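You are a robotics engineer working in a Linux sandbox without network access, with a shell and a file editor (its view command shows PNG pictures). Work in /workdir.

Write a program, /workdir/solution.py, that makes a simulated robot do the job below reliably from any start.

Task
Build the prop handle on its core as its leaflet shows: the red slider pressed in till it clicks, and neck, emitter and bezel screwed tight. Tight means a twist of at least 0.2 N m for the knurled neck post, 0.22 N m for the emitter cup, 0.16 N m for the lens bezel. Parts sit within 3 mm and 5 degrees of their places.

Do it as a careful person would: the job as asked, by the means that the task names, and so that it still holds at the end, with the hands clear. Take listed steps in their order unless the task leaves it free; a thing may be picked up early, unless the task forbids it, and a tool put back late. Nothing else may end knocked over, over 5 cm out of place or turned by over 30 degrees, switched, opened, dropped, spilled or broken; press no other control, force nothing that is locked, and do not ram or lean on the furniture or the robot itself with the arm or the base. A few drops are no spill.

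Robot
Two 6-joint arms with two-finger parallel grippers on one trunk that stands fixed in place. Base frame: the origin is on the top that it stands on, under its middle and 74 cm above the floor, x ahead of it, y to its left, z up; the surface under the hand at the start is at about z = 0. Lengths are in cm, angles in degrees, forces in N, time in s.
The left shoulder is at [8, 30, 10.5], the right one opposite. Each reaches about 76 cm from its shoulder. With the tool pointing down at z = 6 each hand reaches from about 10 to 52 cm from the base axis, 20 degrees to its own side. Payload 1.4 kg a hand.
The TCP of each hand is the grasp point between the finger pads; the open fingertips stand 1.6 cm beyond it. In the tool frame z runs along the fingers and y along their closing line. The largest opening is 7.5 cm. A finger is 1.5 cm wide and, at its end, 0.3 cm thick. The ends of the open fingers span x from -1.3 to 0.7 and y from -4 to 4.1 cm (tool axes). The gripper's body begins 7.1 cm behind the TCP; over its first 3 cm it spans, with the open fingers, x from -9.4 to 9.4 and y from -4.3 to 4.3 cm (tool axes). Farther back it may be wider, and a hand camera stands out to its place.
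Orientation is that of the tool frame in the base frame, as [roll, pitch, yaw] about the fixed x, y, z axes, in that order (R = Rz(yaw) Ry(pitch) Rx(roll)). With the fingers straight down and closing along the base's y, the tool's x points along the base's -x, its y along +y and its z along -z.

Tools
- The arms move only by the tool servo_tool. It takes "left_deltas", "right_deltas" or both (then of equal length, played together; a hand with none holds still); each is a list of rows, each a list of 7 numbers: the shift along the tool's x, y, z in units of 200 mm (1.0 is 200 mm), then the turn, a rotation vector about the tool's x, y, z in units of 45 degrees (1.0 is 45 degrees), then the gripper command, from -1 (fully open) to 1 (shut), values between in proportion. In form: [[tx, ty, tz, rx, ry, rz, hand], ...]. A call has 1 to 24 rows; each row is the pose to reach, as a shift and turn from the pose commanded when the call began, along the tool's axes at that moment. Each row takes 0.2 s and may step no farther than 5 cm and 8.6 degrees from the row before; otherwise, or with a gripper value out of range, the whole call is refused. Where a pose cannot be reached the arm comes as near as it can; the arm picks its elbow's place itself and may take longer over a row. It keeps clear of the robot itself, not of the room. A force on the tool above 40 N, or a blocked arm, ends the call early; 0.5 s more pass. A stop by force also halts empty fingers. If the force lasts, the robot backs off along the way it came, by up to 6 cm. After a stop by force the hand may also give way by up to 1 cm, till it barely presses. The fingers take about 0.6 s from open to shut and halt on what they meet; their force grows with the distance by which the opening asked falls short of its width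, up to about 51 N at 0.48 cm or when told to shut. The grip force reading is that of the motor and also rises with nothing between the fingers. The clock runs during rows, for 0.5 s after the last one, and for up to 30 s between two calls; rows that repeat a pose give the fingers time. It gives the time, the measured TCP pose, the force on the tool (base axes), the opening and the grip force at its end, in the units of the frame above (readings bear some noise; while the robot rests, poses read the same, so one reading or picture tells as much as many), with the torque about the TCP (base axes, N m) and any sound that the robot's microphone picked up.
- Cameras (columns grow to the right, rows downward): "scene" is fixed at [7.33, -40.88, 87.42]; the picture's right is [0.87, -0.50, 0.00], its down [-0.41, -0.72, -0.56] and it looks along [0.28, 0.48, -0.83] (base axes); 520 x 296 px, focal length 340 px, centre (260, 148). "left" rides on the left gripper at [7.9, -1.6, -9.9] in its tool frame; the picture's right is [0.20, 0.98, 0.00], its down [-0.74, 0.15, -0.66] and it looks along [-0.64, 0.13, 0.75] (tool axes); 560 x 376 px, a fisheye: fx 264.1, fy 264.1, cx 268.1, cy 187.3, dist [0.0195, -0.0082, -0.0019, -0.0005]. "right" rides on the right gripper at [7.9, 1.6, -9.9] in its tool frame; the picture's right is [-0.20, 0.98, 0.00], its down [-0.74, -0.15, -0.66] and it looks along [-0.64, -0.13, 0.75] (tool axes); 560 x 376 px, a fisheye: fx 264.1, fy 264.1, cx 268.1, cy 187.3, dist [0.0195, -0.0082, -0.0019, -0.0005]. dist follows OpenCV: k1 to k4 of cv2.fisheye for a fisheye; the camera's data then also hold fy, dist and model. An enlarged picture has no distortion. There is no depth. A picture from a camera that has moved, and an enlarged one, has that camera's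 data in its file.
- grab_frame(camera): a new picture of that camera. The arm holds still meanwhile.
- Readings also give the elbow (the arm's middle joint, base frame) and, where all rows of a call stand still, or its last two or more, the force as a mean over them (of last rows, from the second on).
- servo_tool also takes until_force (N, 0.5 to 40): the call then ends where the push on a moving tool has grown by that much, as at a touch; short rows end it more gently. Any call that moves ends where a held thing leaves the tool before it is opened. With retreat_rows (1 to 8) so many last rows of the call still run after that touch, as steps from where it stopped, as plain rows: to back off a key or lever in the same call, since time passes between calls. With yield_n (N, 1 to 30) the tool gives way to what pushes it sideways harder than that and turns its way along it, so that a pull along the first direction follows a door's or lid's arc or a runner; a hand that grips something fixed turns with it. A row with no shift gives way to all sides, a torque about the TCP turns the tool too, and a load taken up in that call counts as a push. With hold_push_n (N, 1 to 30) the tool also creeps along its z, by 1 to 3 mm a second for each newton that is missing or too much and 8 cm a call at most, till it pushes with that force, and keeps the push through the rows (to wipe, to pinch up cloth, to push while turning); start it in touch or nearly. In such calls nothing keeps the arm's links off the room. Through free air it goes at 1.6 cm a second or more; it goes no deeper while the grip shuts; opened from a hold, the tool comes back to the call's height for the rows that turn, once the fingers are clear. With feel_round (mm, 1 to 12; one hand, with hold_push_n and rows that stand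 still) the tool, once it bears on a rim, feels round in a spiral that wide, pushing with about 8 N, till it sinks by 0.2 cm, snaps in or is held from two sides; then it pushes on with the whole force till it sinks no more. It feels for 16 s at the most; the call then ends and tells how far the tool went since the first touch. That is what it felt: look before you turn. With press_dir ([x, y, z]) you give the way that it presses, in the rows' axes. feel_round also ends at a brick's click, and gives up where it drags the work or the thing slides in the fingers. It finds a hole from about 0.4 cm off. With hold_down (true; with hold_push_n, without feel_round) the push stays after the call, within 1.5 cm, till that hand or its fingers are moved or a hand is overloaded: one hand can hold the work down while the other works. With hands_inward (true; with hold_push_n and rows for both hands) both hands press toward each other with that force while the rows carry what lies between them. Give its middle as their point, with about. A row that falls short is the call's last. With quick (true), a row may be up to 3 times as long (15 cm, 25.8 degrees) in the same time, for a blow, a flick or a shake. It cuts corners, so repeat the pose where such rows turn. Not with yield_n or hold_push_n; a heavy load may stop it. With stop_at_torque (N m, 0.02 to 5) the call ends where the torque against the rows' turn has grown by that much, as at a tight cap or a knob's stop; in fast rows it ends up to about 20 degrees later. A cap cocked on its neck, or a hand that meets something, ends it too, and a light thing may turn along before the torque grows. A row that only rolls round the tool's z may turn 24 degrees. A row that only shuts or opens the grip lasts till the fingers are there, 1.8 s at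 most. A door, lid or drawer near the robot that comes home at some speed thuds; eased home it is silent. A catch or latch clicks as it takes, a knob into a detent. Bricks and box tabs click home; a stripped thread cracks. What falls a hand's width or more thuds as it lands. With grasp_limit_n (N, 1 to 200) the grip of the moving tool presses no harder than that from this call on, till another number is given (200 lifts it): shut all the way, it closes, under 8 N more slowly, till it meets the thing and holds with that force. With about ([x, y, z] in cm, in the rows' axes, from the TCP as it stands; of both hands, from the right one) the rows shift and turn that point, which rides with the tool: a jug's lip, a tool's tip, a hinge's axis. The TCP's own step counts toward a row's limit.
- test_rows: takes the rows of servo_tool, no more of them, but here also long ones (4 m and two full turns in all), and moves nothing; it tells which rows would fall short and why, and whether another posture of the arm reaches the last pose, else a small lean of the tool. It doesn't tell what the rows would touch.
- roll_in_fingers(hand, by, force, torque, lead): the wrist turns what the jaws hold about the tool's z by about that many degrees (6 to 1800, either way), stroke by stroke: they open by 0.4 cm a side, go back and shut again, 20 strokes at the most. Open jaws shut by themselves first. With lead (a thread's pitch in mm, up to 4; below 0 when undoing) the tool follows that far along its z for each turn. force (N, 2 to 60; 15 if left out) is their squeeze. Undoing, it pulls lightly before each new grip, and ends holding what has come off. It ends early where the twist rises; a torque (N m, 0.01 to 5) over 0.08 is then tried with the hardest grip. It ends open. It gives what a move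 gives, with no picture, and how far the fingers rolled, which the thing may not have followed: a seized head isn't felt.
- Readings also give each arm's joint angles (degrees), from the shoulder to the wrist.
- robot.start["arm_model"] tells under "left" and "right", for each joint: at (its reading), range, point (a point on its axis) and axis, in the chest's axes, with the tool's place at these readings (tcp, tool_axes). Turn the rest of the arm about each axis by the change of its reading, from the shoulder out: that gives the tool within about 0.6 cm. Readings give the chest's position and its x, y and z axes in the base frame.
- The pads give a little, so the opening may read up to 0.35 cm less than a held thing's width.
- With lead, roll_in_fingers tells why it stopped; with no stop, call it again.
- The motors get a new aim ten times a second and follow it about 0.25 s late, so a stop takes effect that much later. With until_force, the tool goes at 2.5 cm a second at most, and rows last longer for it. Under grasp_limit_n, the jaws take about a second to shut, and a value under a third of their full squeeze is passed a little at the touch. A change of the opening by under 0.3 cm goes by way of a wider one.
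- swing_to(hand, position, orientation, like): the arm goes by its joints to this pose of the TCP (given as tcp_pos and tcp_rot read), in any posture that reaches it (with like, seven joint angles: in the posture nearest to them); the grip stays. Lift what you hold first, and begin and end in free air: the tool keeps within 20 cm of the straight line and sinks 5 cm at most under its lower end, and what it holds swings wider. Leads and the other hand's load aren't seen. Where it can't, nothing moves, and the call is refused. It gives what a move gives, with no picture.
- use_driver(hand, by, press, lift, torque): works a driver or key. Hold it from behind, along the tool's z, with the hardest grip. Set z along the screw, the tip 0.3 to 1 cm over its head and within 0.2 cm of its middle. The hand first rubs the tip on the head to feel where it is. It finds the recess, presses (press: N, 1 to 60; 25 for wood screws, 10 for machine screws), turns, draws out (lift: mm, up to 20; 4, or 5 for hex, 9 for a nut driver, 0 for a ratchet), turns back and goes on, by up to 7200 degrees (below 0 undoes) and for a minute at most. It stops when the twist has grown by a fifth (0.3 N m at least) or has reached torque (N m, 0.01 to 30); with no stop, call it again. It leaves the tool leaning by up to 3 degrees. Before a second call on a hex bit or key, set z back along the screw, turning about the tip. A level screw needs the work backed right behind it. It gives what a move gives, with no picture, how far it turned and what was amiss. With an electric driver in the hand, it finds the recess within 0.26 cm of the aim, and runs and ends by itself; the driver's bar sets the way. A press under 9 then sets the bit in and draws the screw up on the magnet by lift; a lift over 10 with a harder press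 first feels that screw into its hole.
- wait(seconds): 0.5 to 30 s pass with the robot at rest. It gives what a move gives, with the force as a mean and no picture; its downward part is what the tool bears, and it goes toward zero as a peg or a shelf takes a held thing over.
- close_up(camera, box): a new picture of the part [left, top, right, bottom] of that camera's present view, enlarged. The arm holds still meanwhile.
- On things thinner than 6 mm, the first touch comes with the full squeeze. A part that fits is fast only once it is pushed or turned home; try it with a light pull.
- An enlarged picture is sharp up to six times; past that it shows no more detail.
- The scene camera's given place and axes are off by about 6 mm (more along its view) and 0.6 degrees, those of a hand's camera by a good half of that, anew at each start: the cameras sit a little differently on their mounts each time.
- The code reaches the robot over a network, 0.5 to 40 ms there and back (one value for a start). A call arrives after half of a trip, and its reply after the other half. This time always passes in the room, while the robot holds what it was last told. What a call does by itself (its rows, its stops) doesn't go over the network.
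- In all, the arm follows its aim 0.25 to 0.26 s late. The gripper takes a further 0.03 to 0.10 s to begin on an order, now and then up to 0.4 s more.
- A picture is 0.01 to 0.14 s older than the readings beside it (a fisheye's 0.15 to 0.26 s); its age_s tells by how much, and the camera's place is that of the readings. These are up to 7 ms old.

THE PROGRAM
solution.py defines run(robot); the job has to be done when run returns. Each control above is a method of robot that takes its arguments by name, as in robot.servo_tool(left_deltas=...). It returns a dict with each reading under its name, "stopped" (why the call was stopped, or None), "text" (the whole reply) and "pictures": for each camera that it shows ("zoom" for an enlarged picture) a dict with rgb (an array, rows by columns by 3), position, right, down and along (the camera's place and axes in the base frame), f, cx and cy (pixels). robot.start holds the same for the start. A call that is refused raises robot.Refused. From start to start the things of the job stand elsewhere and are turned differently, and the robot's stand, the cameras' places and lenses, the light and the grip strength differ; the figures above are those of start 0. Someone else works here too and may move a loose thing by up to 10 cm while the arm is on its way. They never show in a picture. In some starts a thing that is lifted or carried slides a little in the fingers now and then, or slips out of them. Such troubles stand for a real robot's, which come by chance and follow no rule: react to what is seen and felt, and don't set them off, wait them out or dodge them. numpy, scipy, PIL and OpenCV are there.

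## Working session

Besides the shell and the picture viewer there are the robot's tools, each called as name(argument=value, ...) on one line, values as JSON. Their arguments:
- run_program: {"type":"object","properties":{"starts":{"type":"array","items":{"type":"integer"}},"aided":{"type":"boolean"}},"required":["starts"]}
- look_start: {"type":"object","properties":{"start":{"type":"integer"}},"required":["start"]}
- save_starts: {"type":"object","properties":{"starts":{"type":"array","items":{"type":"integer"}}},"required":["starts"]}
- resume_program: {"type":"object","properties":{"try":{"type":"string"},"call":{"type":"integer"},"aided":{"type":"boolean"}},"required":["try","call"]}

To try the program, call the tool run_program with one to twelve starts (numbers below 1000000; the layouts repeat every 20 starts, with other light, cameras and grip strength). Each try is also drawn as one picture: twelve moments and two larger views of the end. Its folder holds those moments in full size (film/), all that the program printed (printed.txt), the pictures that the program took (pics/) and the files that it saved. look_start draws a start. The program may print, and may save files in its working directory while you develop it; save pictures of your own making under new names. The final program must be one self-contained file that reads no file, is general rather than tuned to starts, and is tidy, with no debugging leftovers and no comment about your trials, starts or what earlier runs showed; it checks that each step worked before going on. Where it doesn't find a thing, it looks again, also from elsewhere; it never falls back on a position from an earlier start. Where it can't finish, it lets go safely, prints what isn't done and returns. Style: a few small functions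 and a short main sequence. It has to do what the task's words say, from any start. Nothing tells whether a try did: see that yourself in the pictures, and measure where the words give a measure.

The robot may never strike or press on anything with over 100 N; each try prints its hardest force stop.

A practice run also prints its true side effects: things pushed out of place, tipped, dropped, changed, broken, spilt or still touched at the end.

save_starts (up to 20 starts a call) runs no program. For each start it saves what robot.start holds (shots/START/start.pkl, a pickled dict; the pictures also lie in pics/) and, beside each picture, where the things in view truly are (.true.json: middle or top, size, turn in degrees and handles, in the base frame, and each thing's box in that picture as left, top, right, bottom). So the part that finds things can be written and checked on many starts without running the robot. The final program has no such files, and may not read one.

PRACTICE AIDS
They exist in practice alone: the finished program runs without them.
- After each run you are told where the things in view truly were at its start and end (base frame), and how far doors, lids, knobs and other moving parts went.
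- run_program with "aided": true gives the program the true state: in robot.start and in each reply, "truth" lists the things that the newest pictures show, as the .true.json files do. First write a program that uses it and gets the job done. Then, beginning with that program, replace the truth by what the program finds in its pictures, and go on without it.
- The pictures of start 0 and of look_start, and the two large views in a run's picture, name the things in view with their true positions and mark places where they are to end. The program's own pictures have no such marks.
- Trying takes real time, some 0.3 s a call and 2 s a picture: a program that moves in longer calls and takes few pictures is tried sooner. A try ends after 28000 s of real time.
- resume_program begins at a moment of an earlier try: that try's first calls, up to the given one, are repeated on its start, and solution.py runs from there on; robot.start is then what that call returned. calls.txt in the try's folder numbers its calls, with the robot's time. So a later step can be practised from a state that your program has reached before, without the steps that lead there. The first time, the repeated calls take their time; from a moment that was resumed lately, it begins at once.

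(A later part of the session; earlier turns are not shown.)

```bash
cd /workdir; cat src/d_kit.py
```

```text
# ---------------------------------------------------------------- the kit

def ring(radius, height, chamfer=.08, hole=.46):
    return Lathe((hole, 0), (radius - chamfer, 0), (radius, chamfer), (radius, height - chamfer),
                 (radius - chamfer, height), (hole, height), (hole, 0))


def fin(radius):
    return Lathe((.46, 0), (.85, 0), (.85, .2), (radius - .06, .2), (radius, .26), (radius, .74), (radius - .06, .8),
                 (.85, .8), (.85, 1), (.46, 1), (.46, 0))


def post(top):
    """The profile of a post with a threaded end."""
    return (.395, top - 1.42), (.365, top - 1.4), (.365, top - .2), (.3, top), (0, top)


def bar(x, y, foot, top, chamfer):
    """A block of these half sizes with bevelled edges, and a chamfer at its foot."""
    levels = (foot, chamfer), (foot + chamfer, 0), (top - .02, 0), (top, .02)
    return Hull([(sx * (x - inset - bevel), sy * (y - inset - .02 + bevel), z)
                 for z, inset in levels for bevel, sx, sy in product((0, .02), (-1, 1), (-1, 1))])


def wire(corners, height, radius):
    """Straight pieces of round wire that lie level, from corner to corner."""
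    pieces = []
    for a, b in zip(np.array(corners), np.array(corners[1:])):
        side = np.r_[unit(b - a)[::-1] * [-1, 1], 0]
        section = [radius * (side * np.cos(t) + UP * np.sin(t)) for t in np.linspace(0, 2 * np.pi, 12, endpoint=False)]
        pieces.append(Hull([np.r_[end, height] + s for end in (a, b) for s in section]))
    return pieces


SHAPES = {
    'belt ring': [ring(1.75, .5), *wire([(-.71, -1.4), (-.83, -3), (-.47, -3.34), (.47, -3.34), (.83, -3), (.71, -1.4)], .25, .17)],
    'collar': [ring(1.98, 1, .09)],
    'leather ring': [ring(1.735, 1.6, .12)],
    'brass spacer': [ring(1.8, .5)],
    'housing': [ring(1.75, 4.2), block((-3.12, -1.42), (-1.04, 1.04), (1.45, 4.18)),
                block((-2.83, -2.08), (-.75, .75), (4.17, 4.19), hollow=True)],
    'slider': [bar(.34, .7, .05, 2, .1), bar(.31, .69, 2, 3.6, .02)],
    'copper ring': [ring(1.75, .7, .15)],
    'neck': [Lathe((0, 0), (1.28, 0), (1.34, .06), (1.34, 1.74), (1.28, 1.8), (.395, 1.8), *post(5.8))],
    'small fin': [fin(1.5)],
    'medium fin': [fin(1.9)],
    'large fin': [fin(2.3)],
    'cup': [Lathe((0, 0), (1.22, 0), (1.28, .06), (1.28, .6), (2.06, 1.28), (2.06, 2.42), (2.01, 2.57), (1.66, 2.57),
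                  (1.66, 3.16), (1.42, 3.16), (1.42, 1.8), (0, 1.8))],
    'lamp': [Lathe((0, 0), (1.28, 0), (1.345, .07), (1.345, 2.2), (1.245, 2.3), (.99, 2.3), (.93, 2.24), (.93, 1.7), (0, 1.7))],
    'lens': [Lathe((0, 0), (.86, 0), (.88, .02), (.88, .61), (1.325, .61), (1.325, 1.35), (1.02, 1.35), (1.02, 1.66), (.76, 1.86),
                   (.4, 2), (0, 2.05))],
    'bezel': [Lathe((1.75, 0), (2.07, 0), (2.14, .08), (2.14, 2.62), (2.07, 2.7), (1.1, 2.7), (1.1, 2.3), (1.75, 2.3), (1.75, 0))],
    'core': [Lathe((0, 3.6), (.395, 3.6), *post(19.05))],
    'holder': [Lathe((0, 1.2), (4, 1.2), (4, 2.9), (3.8, 3.1), (0, 3.1))],
    'peg': [Lathe((0, 1.2), (.88, 1.2), (.88, 2), (.37, 2), (.37, 3.3), (0, 3.3))],
    'slider rest': [block((-1.16, 1.16), (-1.55, 1.55), (1.2, 2.35))],
    'lens rest': [block((-1.6, 1.6), (-1.6, 1.6), (1.2, 2))],
    'board': [block((-13.3, 38), (-43, 43), (0, 1.2))],
    'leaflet': [Hull([(x, y, z) for x, z in ((19.1, 1.2), (37, 30.5), (38, 1.2)) for y in (-21.5, 21.5)])],
    'table and walls': [block((-99, 99), (-99, 99), (-9, 0)), block((39, 60), (-99, 99), (0, 99)),
                        block((-99, 99), (-80, -57), (0, 99))],
    'trunk': [Lathe((0, 0), (6.3, 0), (6.3, 8), (4, 11), (4, 70), (0, 70)), block((-6, 12), (18.5, 41.5), (0, 7)),
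              block((-6, 12), (-41.5, -18.5), (0, 7))],
}
# The leaflet: the parts in their order, and the height of each one's foot on the core.
LEAFLET = [('belt ring', 3.6), ('collar', 4.1), ('leather ring', 5.1), ('brass spacer', 6.7), ('leather ring', 7.2),
           ('brass spacer', 8.8), ('leather ring', 9.3), ('brass spacer', 10.9), ('leather ring', 11.4), ('housing', 13),
           ('slider', 15.2), ('copper ring', 17.2), ('neck', 17.9), ('small fin', 19.7), ('medium fin', 20.7),
           ('large fin', 21.7), ('cup', 22.7), ('lamp', 24.5), ('lens', 26.2), ('bezel', 25.2)]
# Where the parts wait, on the kit's board. Lamp, lens and bezel lie anywhere.
PEGS = [('belt ring', 0, 11), ('collar', 7.8, 26), ('leather ring', -7.8, 18.5), ('leather ring', 7.8, 11),
        ('leather ring', 0, 18.5), ('leather ring', 7.8, 18.5), ('brass spacer', 0, 33.5), ('brass spacer', -7.8, 26),
        ('brass spacer', -7.8, 11), ('housing', 0, 26), ('copper ring', -7.8, -26.6), ('small fin', -7.8, -11),
        ('medium fin', 7.8, -26.6), ('large fin', 0, -11), ('neck', 0, -18.8), ('cup', 7.8, -18.8)]
# How high above its foot a part is gripped, and its width there.
GRIPS = {'belt ring': (.25, 3.35), 'collar': (.5, 3.8), 'leather ring': (.9, 3.3), 'brass spacer': (.25, 3.4),
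         'housing': (3.8, 3.35), 'slider': (3.1, 1.4), 'copper ring': (.45, 3.3), 'neck': (1.85, 2.65),
         'small fin': (.55, 3), 'medium fin': (.55, 3.8), 'large fin': (.55, 4.6), 'cup': (2, 4.2), 'lamp': (2, 2.7),
         'lens': (1.35, 2.67), 'bezel': (1.9, 4.25)}
# Gripped across, along their x, two parts have another middle and width.
ACROSS = {'housing': (-.73, 4.78), 'slider': (0, .58)}
CLOCKED = ('belt ring', 'housing', 'slider')
TWO_SIDED = ('belt ring', 'collar', 'leather ring', 'brass spacer', 'copper ring', 'small fin', 'medium fin', 'large fin')
# A screwed part's thread: its pitch (cm) and the least twist that makes it tight (N m).
SCREWED = {'neck': (.125, .2), 'cup': (.125, .22), 'bezel': (.15, .16)}
# Tightening the neck and the cup drags the rings under them clockwise, so these go on turned back by as many degrees.
DRAG = {'belt ring': 1, 'housing': 7}
BOARD, PEG, HOLDER, THREAD = 1.2, 2., 3.1, .5
# The parts' colours (see chroma) less the board's; the others are grey.
GREY, COLOURS = (-.2, 0, .2), {'leather ring': (.15, -.07, -.08), 'brass spacer': (.21, .17, -.38), 'neck': (.29, .17, -.46),
                               'slider': (.62, -.29, -.33), 'copper ring': (.33, 0, -.33), 'lamp': (-.55, -.05, .6),
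                               'lens': (-.42, .35, .07), 'bezel': (.37, -.04, -.33)}


def body(name, p):
    return Body(name, SHAPES[name], pose(p))


class Kit:
    """What is known of the things: the parts that wait, the stack on the core, and what stands fixed."""

    def __init__(self, middle):
        def at(name, x=0., y=0., z=0.):
            return body(name, np.r_[middle, 0] + (x, y, z))
        self.parts = [at(name, x, y, PEG) for name, x, y in PEGS] + [at('slider', 7.8, -11, BOARD)]
        self.holder, self.board, self.stack = at('holder', -.8, .07), at('board'), [at('core', -.8, .07)]
        self.fittings = [self.holder, at('slider rest', 7.8, -11), at('lens rest', 0, -26.6)] + [at('peg', x, y) for _, x, y in PEGS]
        self.room = [self.board, at('leaflet'), at('table and walls'), body('trunk', (0, 0, 0))]

    def ground(self, points, overhang=0.):
        """The height of the board or the table under some points."""
        return BOARD * (self.board.shapes[0].distance(points * [1, 1, 0] - self.board.p + BOARD / 2 * UP) < overhang)

    def floor(self, point, overhang):
        """The same under one point, unless that is over the core's holder."""
        return HOLDER if np.linalg.norm((point - self.holder.p)[:2]) < 4 + overhang else self.ground(point, overhang)

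    def levelled(self, part, eye):
        """A part that is seen to stand about upright on table, board or peg is taken to stand exactly so."""
        floor = min((0, BOARD, PEG), key=lambda z: abs(z - part.p[2]))
        if part.tilt > 4 or abs(floor - part.p[2]) > .4:
            return part
        middle = part.middle + (eye - part.middle) * (floor - part.p[2]) / (eye - part.middle)[2]
        return part.at(pose((*middle[:2], floor), rot(2, heading_of(part.T))))

    def missing(self):
        """The names of the parts that neither wait at a known place nor sit on the core."""
        names = [name for name, _ in LEAFLET]
        for part in self.parts + self.stack[1:]:
            names.remove(part.name)
        return set(names)

    def seat(self, name, height):
        """The next part's pose on the stack, and how far above that it enters."""
        if name == 'slider':
            housing = self.stack[-1]
            return housing.T @ pose((-2.45, 0, height - housing.p[2])), housing.p[2] + housing.height - height
        top = max(part.p[2] + part.height for part in self.stack)
        return self.stack[0].T @ pose(height * UP, rot(2, DRAG.get(name, 0))), top - height

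    def free_places(self):
        """Level places on board and table with room for a part and the fingers."""
        places = np.array(list(product(range(14, 54, 3), range(-45, 48, 3), [0])), float)
        places[:, 2] = self.ground(places, 3)
        things = self.obstacles(self.board)
        return [place for place in places[places[:, 2] == self.ground(places, -3)]
                if all(thing.clearance(np.array([[*place + 3.6 * UP, 3.5], [*place + 2 * UP, 1.9]]), 0) >= 0 for thing in things)]

    def landmarks(self):
        return self.parts + self.stack + [self.holder]

    def obstacles(self, but=None):
        return [thing for thing in self.room + self.stack + self.parts + self.fittings if thing is not but]


def chroma(logs):
    """The logarithms of a colour's channels, less their mean."""
    return logs - logs.mean(-1, keepdims=True)


def background(logs, seen):
    """The smooth colours of a surface that is seen at some cells of a grid, without what lies on it."""
    median = np.median(logs[seen], axis=0)
    weight = np.float32(seen & (np.linalg.norm(chroma(logs - median), axis=-1) < .2) & (np.abs(logs - median).mean(-1) < .6))
    return (cv2.blur(logs * weight[..., None], (45, 45)) + .01 * median) / (cv2.blur(weight, (45, 45))[..., None] + .01)


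def strangers(view, kit, blockers, names, cell=.3):
    """Where a view shows something in the colour of one of these parts, before board or table: the largest first."""
    grid = np.stack(np.meshgrid(np.arange(-3, 66, cell), np.arange(-57, 60, cell), [0], indexing='ij'), -1)[:, :, 0]
    grid[..., 2] = kit.ground(grid) + .1
    free, on_board = np.linalg.norm(grid - view.eye, axis=-1) < 50, grid[..., 2] > BOARD
    free[free] = unhidden(view, grid[free], [*blockers, *kit.obstacles(kit.board)])
    free = cv2.erode(free.astype(np.uint8), np.ones((3, 3))) > 0
    if (free & on_board).sum() < 100:
        return []
    logs = 2 * np.log(sample(cv2.GaussianBlur(view.tones, (0, 0), .7), view.project(grid).clip(0, view.size - 1)))
    board = background(logs, free & on_board)
    usual = np.where(on_board[..., None], board, background(logs, free & ~on_board) if (free & ~on_board).any() else board)
    change, found = np.linalg.norm(chroma(logs - usual), axis=-1), []
    odd = free & (change + .3 * np.abs((logs - usual).mean(-1)) > .27)
    for name in names:
        misfit = np.linalg.norm(chroma(logs - board) - COLOURS.get(name, GREY), axis=-1)
        mask = cv2.morphologyEx((odd & (misfit < np.minimum(change, .4))).astype(np.uint8), cv2.MORPH_CLOSE, np.ones((3, 3)))
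        count, labels = cv2.connectedComponents(cv2.morphologyEx(mask, cv2.MORPH_OPEN, np.ones((3, 3))))
        blobs = [grid[labels == label] for label in range(1, count)]
        found += [(len(blob), name, blob.mean(0)) for blob in blobs if 1.5 < len(blob) * cell ** 2 < 70]
    return [blob[1:] for blob in sorted(found, key=lambda blob: -blob[0])]


def corners_of(shapes):
    """Points whose hull covers some shapes."""
    turns = [rot(2, degrees) for degrees in range(0, 360, 15)]
    return np.concatenate([shape.corners if isinstance(shape, Hull) else [R @ (r, 0, z) for R in turns for r, z in shape.profile]
                           for shape in shapes])


def resting(name, R, place):
    """A part that is turned by R and stands with its middle over a place."""
    corners = corners_of(SHAPES[name]) @ R.T
    return Body(name, SHAPES[name], pose(place - [*(corners.min(0) + corners.max(0))[:2] / 2, corners[:, 2].min()], R))


def attitudes(name):
    """Ways in which a part may lie, some 25 degrees apart."""
    for tilt, count in ((0, 1), (20, 6), (55, 12), (90, 15), (125, 12), (160, 6), (180, 1))[:4 if name in TWO_SIDED else 7]:
        for spin in range(0, 180 if name == 'slider' else 360, 360 if name not in CLOCKED else 90 if tilt % 180 else 24):
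            yield from (rot(2, yaw) @ rot(1, tilt) @ rot(2, spin) for yaw in np.arange(count) * 360 / count)


def refit(view, part, shift, turn, blockers):
    """A part as it fits a view near its given pose, and the fit."""
    fit = Fit([view], [part], part.middle, spread(shift, turn), blockers, guesses=2)
    return part.at(fit.motion @ part.T), fit


def recognise(view, name, spot, kit, blockers, guess=None):
    """A part as it lies, if a view shows it in line with a spot. A guess at it is kept unless another way fits better."""
    def evidence(trial):
        return trial[1].count * (trial[1].score - (.36 if trial[0].tilt < 30 else .42))

    slope, small, trials = (view.eye - spot) / (view.eye - spot)[2], view.shrunk(2.5), []
    blockers = [*blockers, *kit.obstacles(guess)]
    for R in attitudes(name):
        rise = resting(name, R, spot * [1, 1, 0]).middle[2]
        ground = kit.floor(spot + slope * (rise + BOARD / 2 - spot[2]), .5)
        part = resting(name, R, spot + slope * (rise + ground - spot[2]) - rise * UP)
        trials.append(refit(small, part, [.7, .7, .4], 8, [other for other in blockers if other is not kit.board]))
    best = max((refit(view, part, .2, 3, blockers) for part, _ in sorted(trials, key=evidence)[-6:]), key=evidence)
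    if guess:
        trial = refit(view, refit(view, guess, [.4, .4, .25], 4, blockers)[0], .2, 2, blockers)
        best = trial if evidence(trial) > .75 * evidence(best) else best
    return kit.levelled(best[0], view.eye) if evidence(best) > 10 else None
```

```bash
cd /workdir; cat src/e_plan.py
```

```text
# ---------------------------------------------------------------- planning moves

PAD = 1.1  # a part is gripped so far beyond the TCP
STEP = 7.2  # five such turns lead from one flat of a part to the next


def gripping(name, heading, lean):
    """The hand's pose in the frame of a part that it grips."""
    middle = ACROSS[name][0] if name in ACROSS and heading % 180 == 90 else 0
    return pose((middle, 0, GRIPS[name][0]), leaning(heading, lean)) @ pose((0, 0, -PAD))


def above(T, distance):
    """A pose of the hand from which it comes down on to T, square to its closing line."""
    return pose(distance * unit(UP - T[2, 1] * T[:3, 1])) @ T


def is_across(name, grasp):
    return name in ACROSS and abs(grasp[0, 1]) > .995


def width_of(name, grasp):
    """How wide a part is between the fingers."""
    return (ACROSS if is_across(name, grasp) else GRIPS)[name][1]


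def bearing(arm, p):
    """The heading from the arm's shoulder to a point."""
    return np.degrees(np.arctan2(p[1] - SHOULDER[1] * arm.side, p[0] - SHOULDER[0]))


def fits(arm, poses, gap, obstacles, margin=.15, room=4):
    return all(arm.room(T) > room for T in poses) and all(arm.clearance(T, gap, obstacles, limit=margin) >= margin for T in poses)


def reaches(arm, kit, part, grasp):
    """Whether the open fingers can come down round a part with this grasp."""
    G, width = above(part.T @ grasp, .15), width_of(part.name, grasp)
    if len(part.shapes) > 1 and isinstance(part.shapes[0], Lathe) and not is_across(part.name, grasp):
        lug = [Body('lug', [Hull(corners_of(part.shapes[1:]))], part.T)]
        if not (fits(arm, [G], width, lug, .05) and fits(arm, [G], width + 1.6, lug, .35)):
            return False
    return fits(arm, [G, above(G, 2), above(G, 5)], width + 1.6, kit.obstacles(part), .1)


def grasps(arms, kit, part, leans, best_slant, whim):
    """Arms and grasps with which a part can be taken as it lies: the handiest first, give or take whim."""
    options, random = [], np.random.default_rng(whim)
    for heading, lean in product(range(-180, 180, 90 if part.name == 'slider' else 9), leans):
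        G = part.T @ gripping(part.name, heading, lean)
        tips = apply(G, list(product((-.66, .66), np.array([-.5, .5]) * (GRIPS[part.name][1] + 2.2), [1.6])))
        lift, slant = max(0, *(kit.floor(tip, .2) - tip[2] for tip in tips)), angle(G[:3, 2], -UP)
        if lift < .65 and abs(G[2, 1]) < .4 and slant < 62:
            cost = 3 * abs(slant - best_slant) + 100 * (lift + abs(G[2, 1])) + 25 * (heading % 36 != 18) + 15 * (heading % 2)
            for arm in arms:
                effort = abs(wrapped(heading_of(G) - bearing(arm, part.p))) - 3 * arm.side * part.p[1]
                options.append((cost + effort + 40 * whim * random.random(), arm, inv(part.T) @ above(G, lift)))
    return ((arm, grasp) for _, arm, grasp in sorted(options, key=lambda option: option[0]) if reaches(arm, kit, part, grasp))


def seats_for(arm, kit, name, grasp, seat, entry):
    """The widest range of turns of a seat, clockwise and a STEP apart, to which an arm can bring a part with this grasp."""
    def works(turn, heights):
        way = [raised(seat @ pose(R=rot(2, turn)), dz) @ grasp for dz in heights]
        return fits(arm, way, width_of(name, grasp) + 1, kit.obstacles(), .05, 5)

    natural, entering = bearing(arm, seat[:3, 3]) - heading_of(seat @ grasp), (entry + 2.5, entry, max(entry - 1.5, 0))
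    turns = [0] if name in CLOCKED else natural - STEP * np.arange(-10, 11)
    good = np.array([turn for turn in turns if works(turn, (0, THREAD) if name in SCREWED else entering)])
    good = max(np.split(good, np.flatnonzero(np.diff(good) < -1.5 * STEP) + 1), key=len)
    return [seat @ pose(R=rot(2, turn)) for turn in good] if len(good) and works(good[len(good) // 2], entering) else []


def plan(arms, kit, part, seat, entry, whim):
    """An arm and a grasp that take a part as it lies and bring it to its seat, and the seats that they reach; or None."""
    on_core, hopeless = np.linalg.norm((part.p - kit.stack[0].p)[:2]) < 1, set()
    for arm, grasp in grasps(arms, kit, part, range(25, 65, 5), 55 if on_core else 40, whim):
        kind = arm.name, *np.round(grasp[0 if part.name in CLOCKED else 2, :3], 3)
        seats = [] if kind in hopeless else seats_for(arm, kit, part.name, grasp, seat, entry)
        if len(seats) > (10 if part.name in SCREWED else 0 if part.name in CLOCKED else 3):
            return arm, grasp, seats
        hopeless.add(kind)
    return None


def placings(arm, kit, load, places, whim, anyhow=False):
    """A held part as an arm can put it down for either arm: upright, else lying with its top toward that arm, else anyhow."""
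    options, grasp, random, done = [], inv(load.T), np.random.default_rng(whim), set()
    for (i, place), side in product(enumerate(places), (1, -1)):
        own, taker = (np.array(SHOULDER) * [[1, arm.side, 0], [1, side, 0]] - place * [1, 1, 0])
        strains = np.abs(np.linalg.norm([own, taker], axis=1) - 35)
        for turn, lean in product(range(-90, 91, 30), (0, 15, 30, 45)) if strains.max() < 11 else ():
            R = leaning(bearing(arm, place) + turn, lean) @ load.T[:3, :3]
            tilt, cost = angle(R[:, 2], UP), .2 * abs(turn) + strains.mean() + 5 * whim * random.random()
            if tilt < (50 if load.name in TWO_SIDED else 25) and load.name != 'slider':
                options.append((cost + tilt, (i, 0), R))
            elif abs(tilt - 90) < 20 and load.name not in TWO_SIDED:
                options.append((cost + 60 + abs(tilt - 90) + angle(R[:, 2], taker), (i, side), R))
            elif anyhow:
                options.append((cost + 300, (i, side), R))
    for _, kind, R in sorted(options, key=lambda option: option[0]):
        part = None if kind in done else resting(load.name, R, places[kind[0]])
        if part and fits(arm, [raised(part.T, dz) @ grasp for dz in (.5, 4)], width_of(load.name, grasp) + 1.2, kit.obstacles(), .1):
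            done.add(kind)
            yield part


def settled(part, kit):
    """How a part that is put down a little aslant will come to rest."""
    axis = part.T[:3, 2]
    turn = np.cross(axis, np.sign(axis[2]) * UP if abs(axis[2]) > .6 else unit(axis * [1, 1, 0]))
    return resting(part.name, rotv(unit(turn) * np.arcsin(np.linalg.norm(turn))) @ part.T[:3, :3],
                   np.r_[part.middle[:2], kit.ground(part.middle)])


def hands_at(arm, corners, spacing=1.5):
    """The hand's poses on the way through some sets of joint angles."""
    poses = []
    for a, b in zip(corners, corners[1:]):
        n = int(np.abs(b - a) @ [.8, .8, .7, .4, .3, .15] / spacing / 1.3) + 1
        poses += [arm.model.tool(q, 0) for q in np.linspace(a, b, n + 1)[1:]]
    return poses


def route(arm, goal, obstacles, load=None):
    """A way by the joints to a pose that keeps clear of the obstacles: the shortest of some random ones."""
    ends, gap, random = (arm.target, goal), max(arm.gap, arm.opening), np.random.default_rng(0)
    first, last = (arm.model.aim(T, 0) for T in ends)
    spare = [arm.clearance(T, gap, obstacles, load) - .1 for T in ends]

    def clear(T):
        need = min(1.5, *(s + .25 * np.linalg.norm((T - end)[:3, 3]) for s, end in zip(spare, ends)))
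        return arm.clearance(T, gap, obstacles, load, need) >= need

    def detour(size):
        shares = np.sort(random.uniform(0, 1, random.integers(1, 3)))
        offset = size * (random.normal(size=6) * [1, .7, .7, 1, 1, .5] + [0, -1, -.3, .5, 0, 0])
        return [first, *(np.clip(first + s * (last - first) + offset, *(LIMITS + [[6], [-6]])) for s in shares), last]

    ways = [[first, last]] + [detour(size) for size in np.linspace(3, 28, 400)]
    for way in sorted(ways, key=lambda way: np.linalg.norm(np.diff(way, axis=0) * [1, 1, 1, .5, .4, .2], axis=1).sum()):
        poses = hands_at(arm, way)
        if all(clear(T) for start in (2, 0, 1, 3) for T in poses[start::4]):
            return hands_at(arm, way, 3.)
    raise Trouble(f'the {arm.name} arm finds no free way')
```

```bash
cd /workdir; sed -n 1,235p src/f_job.py
```

```text
# ---------------------------------------------------------------- the work

# Where a hand stands to look over the table: x, y to its own side, z and heading.
LOOKOUTS = [(20, 16, 15, -30), (26, 26, 15, 0), (24, 20, 15, -85), (26, 36, 14, 55), (38, 24, 14, -60), (26, 20, 13, -125),
            (24, 40, 12, 100)]


class Workshop:
    """The two arms at the kit."""

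    def __init__(self, robot):
        self.robot, self.kit = robot, Kit((33, 3))
        self.arms = [Arm(robot, 'left'), Arm(robot, 'right')]
        self.worker = self.arms[0]  # the arm that has last gone for a part
        self.seat, self.entry = np.eye(4), 0.  # where the present part belongs, and how far above that it enters
        self.mishaps, self.caught = 0, False  # how many it has had, and whether its thread or latch has taken it

    def other(self, arm):
        return self.arms[arm is self.arms[0]]

    def around(self, arm):
        """All that an arm has to keep clear of; the other arm comes last."""
        other = self.other(arm)
        return self.kit.obstacles() + [Spheres(other.spheres(other.T, other.gap) + [0, 0, 0, 2])]

    def hands(self):
        return [finger for arm in self.arms for finger in arm.fingers()]

    def travel(self, arm, goal, rest=3):
        arm.watching = None
        reply = arm.follow(route(arm, goal, self.around(arm), arm.load), rest=rest)
        if reply['stopped']:
            raise Trouble(f'the {arm.name} arm was stopped on its way: {reply["stopped"]}')

    def room_for(self, arm, T, work, enough):
        """How far an arm at a pose keeps from the other arm at some poses (work), if that is not enough."""
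        return min(Spheres(self.other(arm).spheres(W, OPEN)).clearance(arm.spheres(T, OPEN), enough) for W in work)

    def park(self, arm, work=()):
        """Takes an arm back to its side, away from the other arm and its next poses."""
        rests = [pose((x, y * arm.side, 17), leaning(heading * arm.side, 30)) for x, y, heading in ((26, 32, 0), (24, 42, 35))]
        work = [self.other(arm).T, *work]
        self.travel(arm, max(rests, key=lambda T: self.room_for(arm, T, work, 6 + 3 * self.mishaps)), rest=0)

    def make_way(self, arm, work):
        """Parks the other arm, if it is near these poses of an arm."""
        other, enough = self.other(arm), 3.5 + 3 * self.mishaps
        if self.room_for(other, other.T, work, enough) < enough:
            self.park(other, work)

    # ------------------------------------------------------------ finding

    def find_kit(self):
        """Finds the kit in a hand camera's view: the best of some fits that begin at several places in front of the robot."""
        for x, y, heading in ((22, 26, -25), (26, 30, -50), (24, 28, 0)):
            for arm in self.arms:
                self.travel(arm, pose((x, y * arm.side, 15), leaning(heading * arm.side, 0)))
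                view, (J, _) = arm.look(), arm.model.camera_errors(arm.q, arm.play)
                C, guesses = J @ arm.model.C @ J.T + spread([3, 2.5, 0], 0), [(32, y) for y in range(-9, 22, 6)]
                trials = [(Fit([view], Kit(guess).landmarks(), view.eye, C, arm.fingers()), guess) for guess in guesses]
                fit, guess = max(trials, key=lambda trial: trial[0].score)
                if fit.score > .45:
                    return Kit(guess + (fit.x[:3] @ fit.motion[:3, :3])[:2])
        raise Trouble('the kit is not to be seen')

    def calibrate(self, arm):
        """Looks at the kit from several sides, to learn how the arm differs from its readings."""
        self.travel(arm, pose((30, 28 * arm.side, 15), leaning(0, 30)))
        arm.find_fingers()
        good = 0
        for x, y, z, heading, lean in [(4, 22, 12, 0, 0), (2, 19, 11, -45, 15), (-5, 24, 10, 10, 35), (-5, 26, 17, -20, 20),
                                       (0, 15, 21, -45, 40), (-2, 25, 11, -60, 35), (-8, 16, 14, 0, 25), (4, 30, 14, -40, 25)]:
            T = pose(self.kit.board.p + (x, y * arm.side, z), leaning(heading * arm.side, lean))
            if good < 6 and fits(arm, [T], OPEN, self.around(arm), 1.):
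                self.travel(arm, T)
                good += arm.register(arm.look(), self.kit.landmarks(), self.hands()) is not None
        self.park(arm)
        if good < 3:
            raise Trouble(f'the {arm.name} camera does not find the kit')

    def survey(self):
        """Finds the kit, calibrates both arms on it, and finds the parts that lie loose."""
        self.kit = self.find_kit()
        for arm in self.arms:
            self.calibrate(arm)
        self.search()

    def lookouts(self, near):
        """Arms and their poses from which the table is seen: at first over a point, if one is given, and round it."""
        shift, close = np.random.default_rng(self.mishaps).normal(size=4) * min(self.mishaps, 2), []
        posts = [(arm, pose((x, y * arm.side, z) + shift[:3] * [1.5, 1.5, 0], leaning(heading * arm.side + 8 * shift[3], 0)))
                 for x, y, z, heading in LOOKOUTS for arm in self.arms[::-1]]
        if near is None:
            return posts
        for turn, arm in product((0, 50, -50), (self.worker, self.other(self.worker))):
            heading = bearing(arm, near) + turn + 8 * shift[3]
            close.append((arm, pose(near * [1, 1, 0] + rot(2, heading) @ (-5, 0, 14), leaning(heading, 5))))
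        return close + sorted(posts, key=lambda post: np.linalg.norm(post[1][:3, 3] - near))

    def search(self, near=None):
        """Looks over the table from one place after another, till no part is missing."""
        for arm, T in self.lookouts(near):
            if self.kit.missing() and fits(arm, [T], OPEN, self.kit.obstacles(), 1., 2):
                try:
                    self.make_way(arm, [T])
                    arm.opening = OPEN
                    self.travel(arm, T)
                except Trouble:
                    continue
                self.spot(arm)

    def spot(self, arm):
        """Takes a close look at all that has the colour of a missing part, and notes the parts that it finds."""
        view, blockers = arm.look(), arm.fingers() + self.around(arm)[-1:]
        arm.register(view, self.kit.landmarks(), blockers)
        for name, spot in strangers(view, self.kit, blockers, sorted(self.kit.missing())):
            part = name in self.kit.missing() and recognise(arm.look(spot, 5), name, spot, self.kit, blockers)
            if part:
                part.loose = True
                self.kit.parts.insert(0, part)

    def sight(self, arm, part):
        """Looks whether a waiting part is where it was taken to be, and corrects its pose."""
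        arm.register(arm.look(), self.kit.landmarks(), self.hands())
        view = arm.look(part.middle, 4.5)
        if part.loose:
            seen = recognise(view, part.name, part.middle, self.kit, self.hands(), part)
        else:
            others = [other for other in self.kit.landmarks() if other is not part] + self.kit.fittings[:3] + [self.kit.board]
            seen, fit = refit(view, part, [.4, .4, .08], [.7, .7, 3], self.hands() + others)
            seen = self.kit.levelled(seen, view.eye) if fit.score > .35 else None
        if seen is None:
            if part.loose or self.mishaps:
                self.kit.parts.remove(part)
            raise Trouble(f'the {part.name} is not where it was')
        change, part.T = twist_between(part.T, seen.T, part.middle), seen.T
        if np.linalg.norm(change[:3]) > 1.2 or np.degrees(np.linalg.norm(change[3:])) > 10:
            raise Trouble(f'the {part.name} lies otherwise than it seemed')

    # ------------------------------------------------------------ picking up and putting down

    def pick(self, arm, part, grasp):
        """Takes a waiting part and lifts it clear."""
        self.worker = arm
        self.make_way(arm, [above(part.T @ grasp, distance) for distance in (0, 6)])
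        arm.opening = width_of(part.name, grasp) + 1.6
        self.travel(arm, above(part.T @ grasp, 4))
        self.sight(arm, part)
        G = part.T @ grasp
        arm.follow([above(G, 1.2)], step=1.5, rest=1)
        if arm.follow([G], step=.4, until_force=8)['stopped'] and np.linalg.norm((arm.T - G)[:3, 3]) > .3:
            arm.follow([above(G, 4)])
            raise Trouble(f'the fingers met something at the {part.name}')
        arm.settle(G, .12)
        arm.grip(0, grasp_limit_n=200)
        arm.load = part.at(inv(arm.T) @ part.T)
        arm.load.T[1, 3] -= apply(arm.load.T @ grasp, PAD * UP)[1]
        if arm.holds():
            arm.follow([raised(arm.T, 1.8)], step=.6, free=False)
        if not arm.holds():
            arm.load = None
            arm.grip(width_of(part.name, grasp) + 1.6)
            arm.follow([above(G, 4)], step=2)
            if self.mishaps % 2:
                self.kit.parts.remove(part)
            raise Trouble(f'the fingers have missed the {part.name}')
        self.kit.parts.remove(part)
        on_core = np.linalg.norm((part.p - self.kit.stack[0].p)[:2]) < 1
        arm.follow([raised(arm.target, max(4, on_core * (self.kit.stack[0].height - part.p[2])))], step=1 if on_core else 2)
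        self.check_grip(arm)

    def check_grip(self, arm):
        if not arm.holds():
            raise Trouble(f'the {arm.load.name} has slipped from the fingers')

    def let_go(self, arm):
        """Opens the fingers and draws the hand back."""
        arm.load = None
        arm.grip(arm.gap + 1.2)
        here = arm.T
        away = [pose(rot(2, heading_of(here)) @ (-4.5, 0, dz)) @ here for dz in (2.5, 1, 4, 0)]
        arm.follow([max(away, key=lambda T: min(arm.clearance(T, arm.gap, self.around(arm), limit=1.), arm.room(T) / 4))], step=1.5, rest=3)

    def set_down(self, arm):
        """Puts the held part on a free place. It may topple there, so it counts as missing."""
        ways = list(placings(arm, self.kit, arm.load, self.kit.free_places(), self.mishaps, anyhow=True))
        if not ways:
            raise Trouble(f'there is no place to put the {arm.load.name} down')
        G = next((part for part in ways[:30] if self.plan(settled(part, self.kit))), ways[0]).T @ inv(arm.load.T)
        self.make_way(arm, [G, raised(G, 6)])
        self.travel(arm, raised(G, 4), rest=0)
        arm.follow([raised(G, 1.2)], step=1.5, rest=1)
        arm.follow([raised(G, .1)], step=.3, until_force=4)
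        arm.load = None
        arm.grip(arm.gap + 1.2)
        arm.follow([raised(G, 4)], step=1.5)

    def rearrange(self, part):
        """Lays a part down in a handier way."""
        places = self.kit.free_places()
        for arm, grasp in grasps(self.arms, self.kit, part, range(-180, 180, 15), 45 if part.tilt > 135 else 0, self.mishaps):
            if any(placings(arm, self.kit, part.at(inv(grasp)), places, 0)):
                self.pick(arm, part, grasp)
                return self.set_down(arm)
        self.kit.parts.remove(part)

    # ------------------------------------------------------------ leading a part to its seat

    def plan(self, part):
        return plan(self.arms, self.kit, part, self.seat, self.entry, self.mishaps)

    def watch(self, arm, point, work):
        """Brings an arm to where its camera sees a point from the side of the other hand's poses (work)."""
        best = heading_of(work[0]) - 85 * arm.side
        if arm.watching is not None and abs(arm.watching[0] - best) < 25 and np.linalg.norm(arm.watching[1] - point) < 3:
            if self.room_for(arm, arm.T, work, 3.5) >= 3.5:
                return
        for heading in sorted(range(-120, 121, 10), key=lambda h: abs(h - best) + .3 * abs(h - bearing(arm, point))):
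            for distance, height, lean in ((11, 9, 48), (14, 10, 50), (7, 8, 50), (13, -6, 63), (9, -4, 63)):
                T = pose(point + rot(2, heading) @ (-distance, 0, height), leaning(heading, lean))
                if fits(arm, [T], OPEN, self.kit.obstacles(), 1.) and self.room_for(arm, T, work, 4) >= 4:
                    arm.opening = OPEN
                    self.travel(arm, T)
                    arm.watching = heading, point
                    return
        raise Trouble(f'the {arm.name} arm finds no place to watch from')

    def bring(self, name):
        """Takes a part and holds it over the stack. Gives the arm, and the seats to which it can turn the part."""
        part = next((part for part in self.kit.parts if part.name == name), None)
        if part is None:
            raise Trouble(f'the {name} is not to be seen')
        way = self.plan(part)
        if way is None:
            self.rearrange(part)
```

```bash
cd /workdir; sed -n 236,460p src/f_job.py
```

```text
            raise Trouble(f'no grasp fits the {name} as it lay')
        arm, grasp, seats = way
        start = raised(seats[len(seats) // 2], self.entry)
        work = [raised(start, dz) @ grasp for dz in (0, 4, -min(9, self.entry))]
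        self.make_way(arm, work)
        self.pick(arm, part, grasp)
        self.travel(arm, raised(start, 2.5) @ inv(arm.load.T), rest=0)
        self.watch(self.other(arm), start[:3, 3], work)
        return arm, seats

    def measure(self, arm, point, doubt):
        """Sees from both hands how the held part lies to the stack, and corrects its pose in the hand."""
        held, axes, blockers = arm.load.at(arm.T @ arm.load.T), np.kron(np.eye(2), arm.T[:3, :3]), self.hands()
        x, C = np.zeros(6), axes @ spread(np.array([1, .4, 1]) * doubt, np.array([3, 10, 3]) * doubt) @ axes.T
        if held.name != 'slider' and not is_across(held.name, inv(arm.load.T)):
            C[5, 5] += np.radians(10 * doubt) ** 2
        origin, seen = apply(arm.T, PAD * UP), 0
        for eye in (arm, self.other(arm)):
            view, moved = eye.look(point, 3.4), held.at(twist(x, origin) @ held.T)
            anchor = eye.register(view, self.kit.stack, blockers + [moved], enough=.3, doubt=.1)
            sight = unit(point - view.eye)
            depth, nod = np.r_[.25 * sight, 0, 0, 0], np.r_[0, 0, 0, np.radians(2) * unit(np.cross(sight, UP))]
            noise = spread(.02, .5) + np.outer(depth, depth) + np.outer(nod, nod)
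            fit = Fit([view], [moved], origin, C + noise, blockers + self.kit.stack)
            if anchor and fit.score > .3:
                x, C = fit.update(x, C, np.eye(6), noise)
                seen += 1
        arm.load = held.at(inv(arm.T) @ twist(x, origin) @ held.T)
        return seen

    def align(self, arm, goal, doubt=.3):
        """Holds the part at a goal near the stack, as both cameras see it."""
        for _ in range(5):
            arm.rest()
            self.check_grip(arm)
            before = arm.T @ arm.load.T
            seen = self.measure(arm, before[:3, 3] + .3 * UP, doubt)
            change, doubt = twist_between(before, arm.T @ arm.load.T), .15 if seen == 2 else .5
            arm.settle(goal @ inv(arm.load.T))
            if seen == 2 and np.linalg.norm(change[:3]) < .15 and np.degrees(np.linalg.norm(change[3:])) < 2:
                return

    def height(self, arm, seat):
        return (arm.T @ arm.load.T)[2, 3] - seat[2, 3]

    def lead_down(self, arm, seat, depth, slack):
        """Lowers the held part to depth cm over its seat. Where it meets something, it is aligned anew."""
        entry = self.entry
        for attempt in range(7):
            arm.follow([raised(seat, entry + .6) @ inv(arm.load.T)], step=.8, rest=1)
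            aim = pose(rot(2, 90 * attempt) @ (.12 * (attempt > 1), 0, 0)) @ seat
            self.align(arm, raised(aim, entry + .3))
            for dz, step in ((max(entry - 1.6, depth), .2), (depth, .5)):
                if arm.follow([raised(aim, dz) @ inv(arm.load.T)], step=step, until_force=5 + attempt, free=False)['stopped'] or dz == depth:
                    break
            self.check_grip(arm)
            if self.height(arm, seat) < depth + slack:
                return
            entry = min(entry, self.height(arm, seat))
        raise Trouble(f'the {arm.load.name} does not go on')

    def eyes(self, arm, point):
        """The arms as they stand, and then as they see a point from elsewhere."""
        yield from (arm, self.other(arm))
        for eye in (arm, self.other(arm)):
            try:
                eye.watching = None
                self.watch(eye, point, [self.other(eye).T])
                yield eye
            except Trouble:
                continue

    def check_seat(self, arm, done=True):
        """Makes sure that the topmost part sits as it should. If not, it is struck off the stack and waits where it is seen."""
        *rest, part = self.kit.stack
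        sightings = []
        for eye in self.eyes(arm, part.middle):
            view = eye.look(part.middle, 4.5)
            eye.register(view, rest + [self.kit.holder], self.hands() + [part], enough=.3, doubt=.1)
            guesses = [part.at(part.T @ pose(R=rot(2, turn))) for turn in range(0, 360, 3 if part.name in DRAG else 360)]
            seen, fit = max((refit(view, guess, [.06, .06, .15], [.5, .5, 4], self.hands() + rest) for guess in guesses),
                            key=lambda trial: trial[1].count * (trial[1].score - .4))
            turn = wrapped(heading_of(seen.T) - heading_of(part.T)) * (part.name in DRAG)
            if fit.score > .35 and done and abs(fit.x[2]) < .25 and abs(turn) < 2.5:
                part.T = part.T @ pose(R=rot(2, turn))
                return
            sightings.append((fit.score, seen))
        self.kit.stack.pop()
        score, seen = max(sightings, key=lambda sighting: sighting[0])
        if score > .45:
            self.kit.parts.insert(0, seen)
        raise Trouble(f'the {part.name} does not sit on the stack as it should')

    def leave(self, arm, seat):
        """Leaves the held part at its seat."""
        self.kit.stack.append(arm.load.at(seat))
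        self.let_go(arm)
        self.check_seat(arm)

    # ------------------------------------------------------------ the three ways to mount a part

    def slip_on(self, arm, seats):
        """Lowers a part on to the stack, as far as the hand can go."""
        seat, lowest = seats[len(seats) // 2], self.entry
        while lowest > .05 and fits(arm, [raised(seat, max(lowest - .2, .05)) @ inv(arm.load.T)], arm.gap + .3, self.kit.obstacles(), .1):
            lowest = max(lowest - .2, .05)
        self.lead_down(arm, seat, lowest, .3)
        self.leave(arm, seat)

    def press_in(self, arm, seats):
        """Leads a part into its slot and presses it till it clicks."""
        arm.clicked = False
        self.lead_down(arm, seats[0], .1, .9)
        for force in (1.5, 3, 4.5, 6):
            if not arm.clicked:
                arm.press(raised(seats[0], .1) @ inv(arm.load.T), force)
        arm.press(seats[0] @ inv(arm.load.T), 0)
        if not arm.clicked:
            raise Trouble(f'the {arm.load.name} has not clicked')
        self.caught = True
        self.leave(arm, seats[0])

    def screw_on(self, arm, seats):
        """Screws a part on, stroke by stroke, till it is tight."""
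        seats = seats[len(seats) // 2 - 5:][:11]
        self.lead_down(arm, seats[5], THREAD - .1, .3)
        (pitch, tight), grasp, height = SCREWED[arm.load.name], inv(arm.load.T), self.height(arm, seats[0])
        self.make_way(arm, [T @ grasp for T in seats[::2]])
        self.caught, opening, stroke, drag = True, arm.gap + 1, seats[5:], []
        for _ in range(50):
            heights = height - .1 - pitch * np.arange(len(stroke)) * STEP / 360
            if arm.follow([raised(T, dz) @ grasp for T, dz in zip(stroke, heights)][1:], turn=8, free=False, stop_at_torque=tight)['stopped']:
                if self.tighten(arm, seats, grasp, opening, np.median(drag or 0) + 1.6 * tight):
                    return self.leave(arm, seats[0])
            drag.append(arm.moment[2])
            height, stroke = max(heights[-1] + .1, 0), seats
            self.regrip(arm, [raised(T, height) @ grasp for T in seats], opening)
        raise Trouble(f'the {arm.load.name} does not get tight')

    def regrip(self, arm, stroke, opening):
        """Opens the fingers, goes back to the beginning of a stroke and grips again."""
        arm.grip(opening)
        arm.follow([T for T in stroke[:0:-1] if wrapped(heading_of(T) - heading_of(arm.T)) > 3] + stroke[:1], turn=8, rest=1)
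        arm.grip(0)
        self.check_grip(arm)

    def tighten(self, arm, seats, grasp, opening, torque):
        """Turns on in small steps till the twist, read at rest, has come to torque."""
        self.regrip(arm, [T @ grasp for T in seats], opening)
        turn, twists = 0, [0.]
        while np.mean(twists[-2:]) <= torque and turn < STEP * (len(seats) - 2):
            turn += 2 if twists[-1] > torque / 2 else 4
            arm.follow([seats[0] @ pose(R=rot(2, -turn)) @ grasp], free=False, rest=3)
            twists.append(arm.moment[2])
        arm.follow([arm.T], free=False)
        return np.mean(twists[-2:]) > torque

    # ------------------------------------------------------------ mishaps

    def empty_hand(self):
        """Lets a part go that is on the stack or lost, and puts any other down."""
        arm = self.worker
        if arm.load:
            offset = (arm.T @ arm.load.T - self.seat)[:3, 3]
            if self.caught or arm.gap < .3 or np.hypot(*offset[:2]) < 1 and offset[2] < self.entry - .3:
                self.let_go(arm)
            else:
                arm.follow([raised(arm.T, 2)], step=1)
                self.set_down(arm)

    def recover(self, name):
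        """Empties the hand and finds the part again. Tells whether it has slid down to its seat by itself."""
        self.empty_hand()
        near, simple = apply(self.worker.T, PAD * UP), name not in (*SCREWED, 'slider')
        if name in self.kit.missing() and np.linalg.norm((near - self.seat[:3, 3])[:2]) < 6:
            self.kit.stack.append(Body(name, SHAPES[name], raised(self.seat, 0 if simple else THREAD)))
            try:
                self.check_seat(self.worker, done=simple)
                return True
            except Trouble:
                pass
        self.search(near)
        return False

    def mount(self, name, height):
        """Mounts the next part, with its foot at this height. After a mishap it clears up and tries again."""
        (self.seat, self.entry), self.caught = self.kit.seat(name, height), False
        work = self.press_in if name == 'slider' else self.screw_on if name in SCREWED else self.slip_on
        for self.mishaps in range(10):
            try:
                if not (self.mishaps and self.recover(name)):
                    work(*self.bring(name))
                return
            except Trouble as trouble:
                print(f'Mishap: {trouble}.')
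                if self.caught:
                    break
        self.empty_hand()
        raise Trouble(f'the {name} could not be mounted')


def run(robot):
    shop, to_do = Workshop(robot), list(LEAFLET)
    try:
        shop.survey()
        while to_do:
            shop.mount(*to_do[0])
            to_do.pop(0)
        print('The handle is built.')
    except Trouble as trouble:
        print(f'Stopped: {trouble}. Not mounted: {", ".join(name for name, _ in to_do)}.')
    for arm in shop.arms:
        try:
            shop.park(arm)
        except Trouble as trouble:
            print(f'Not parked: {trouble}.')
```

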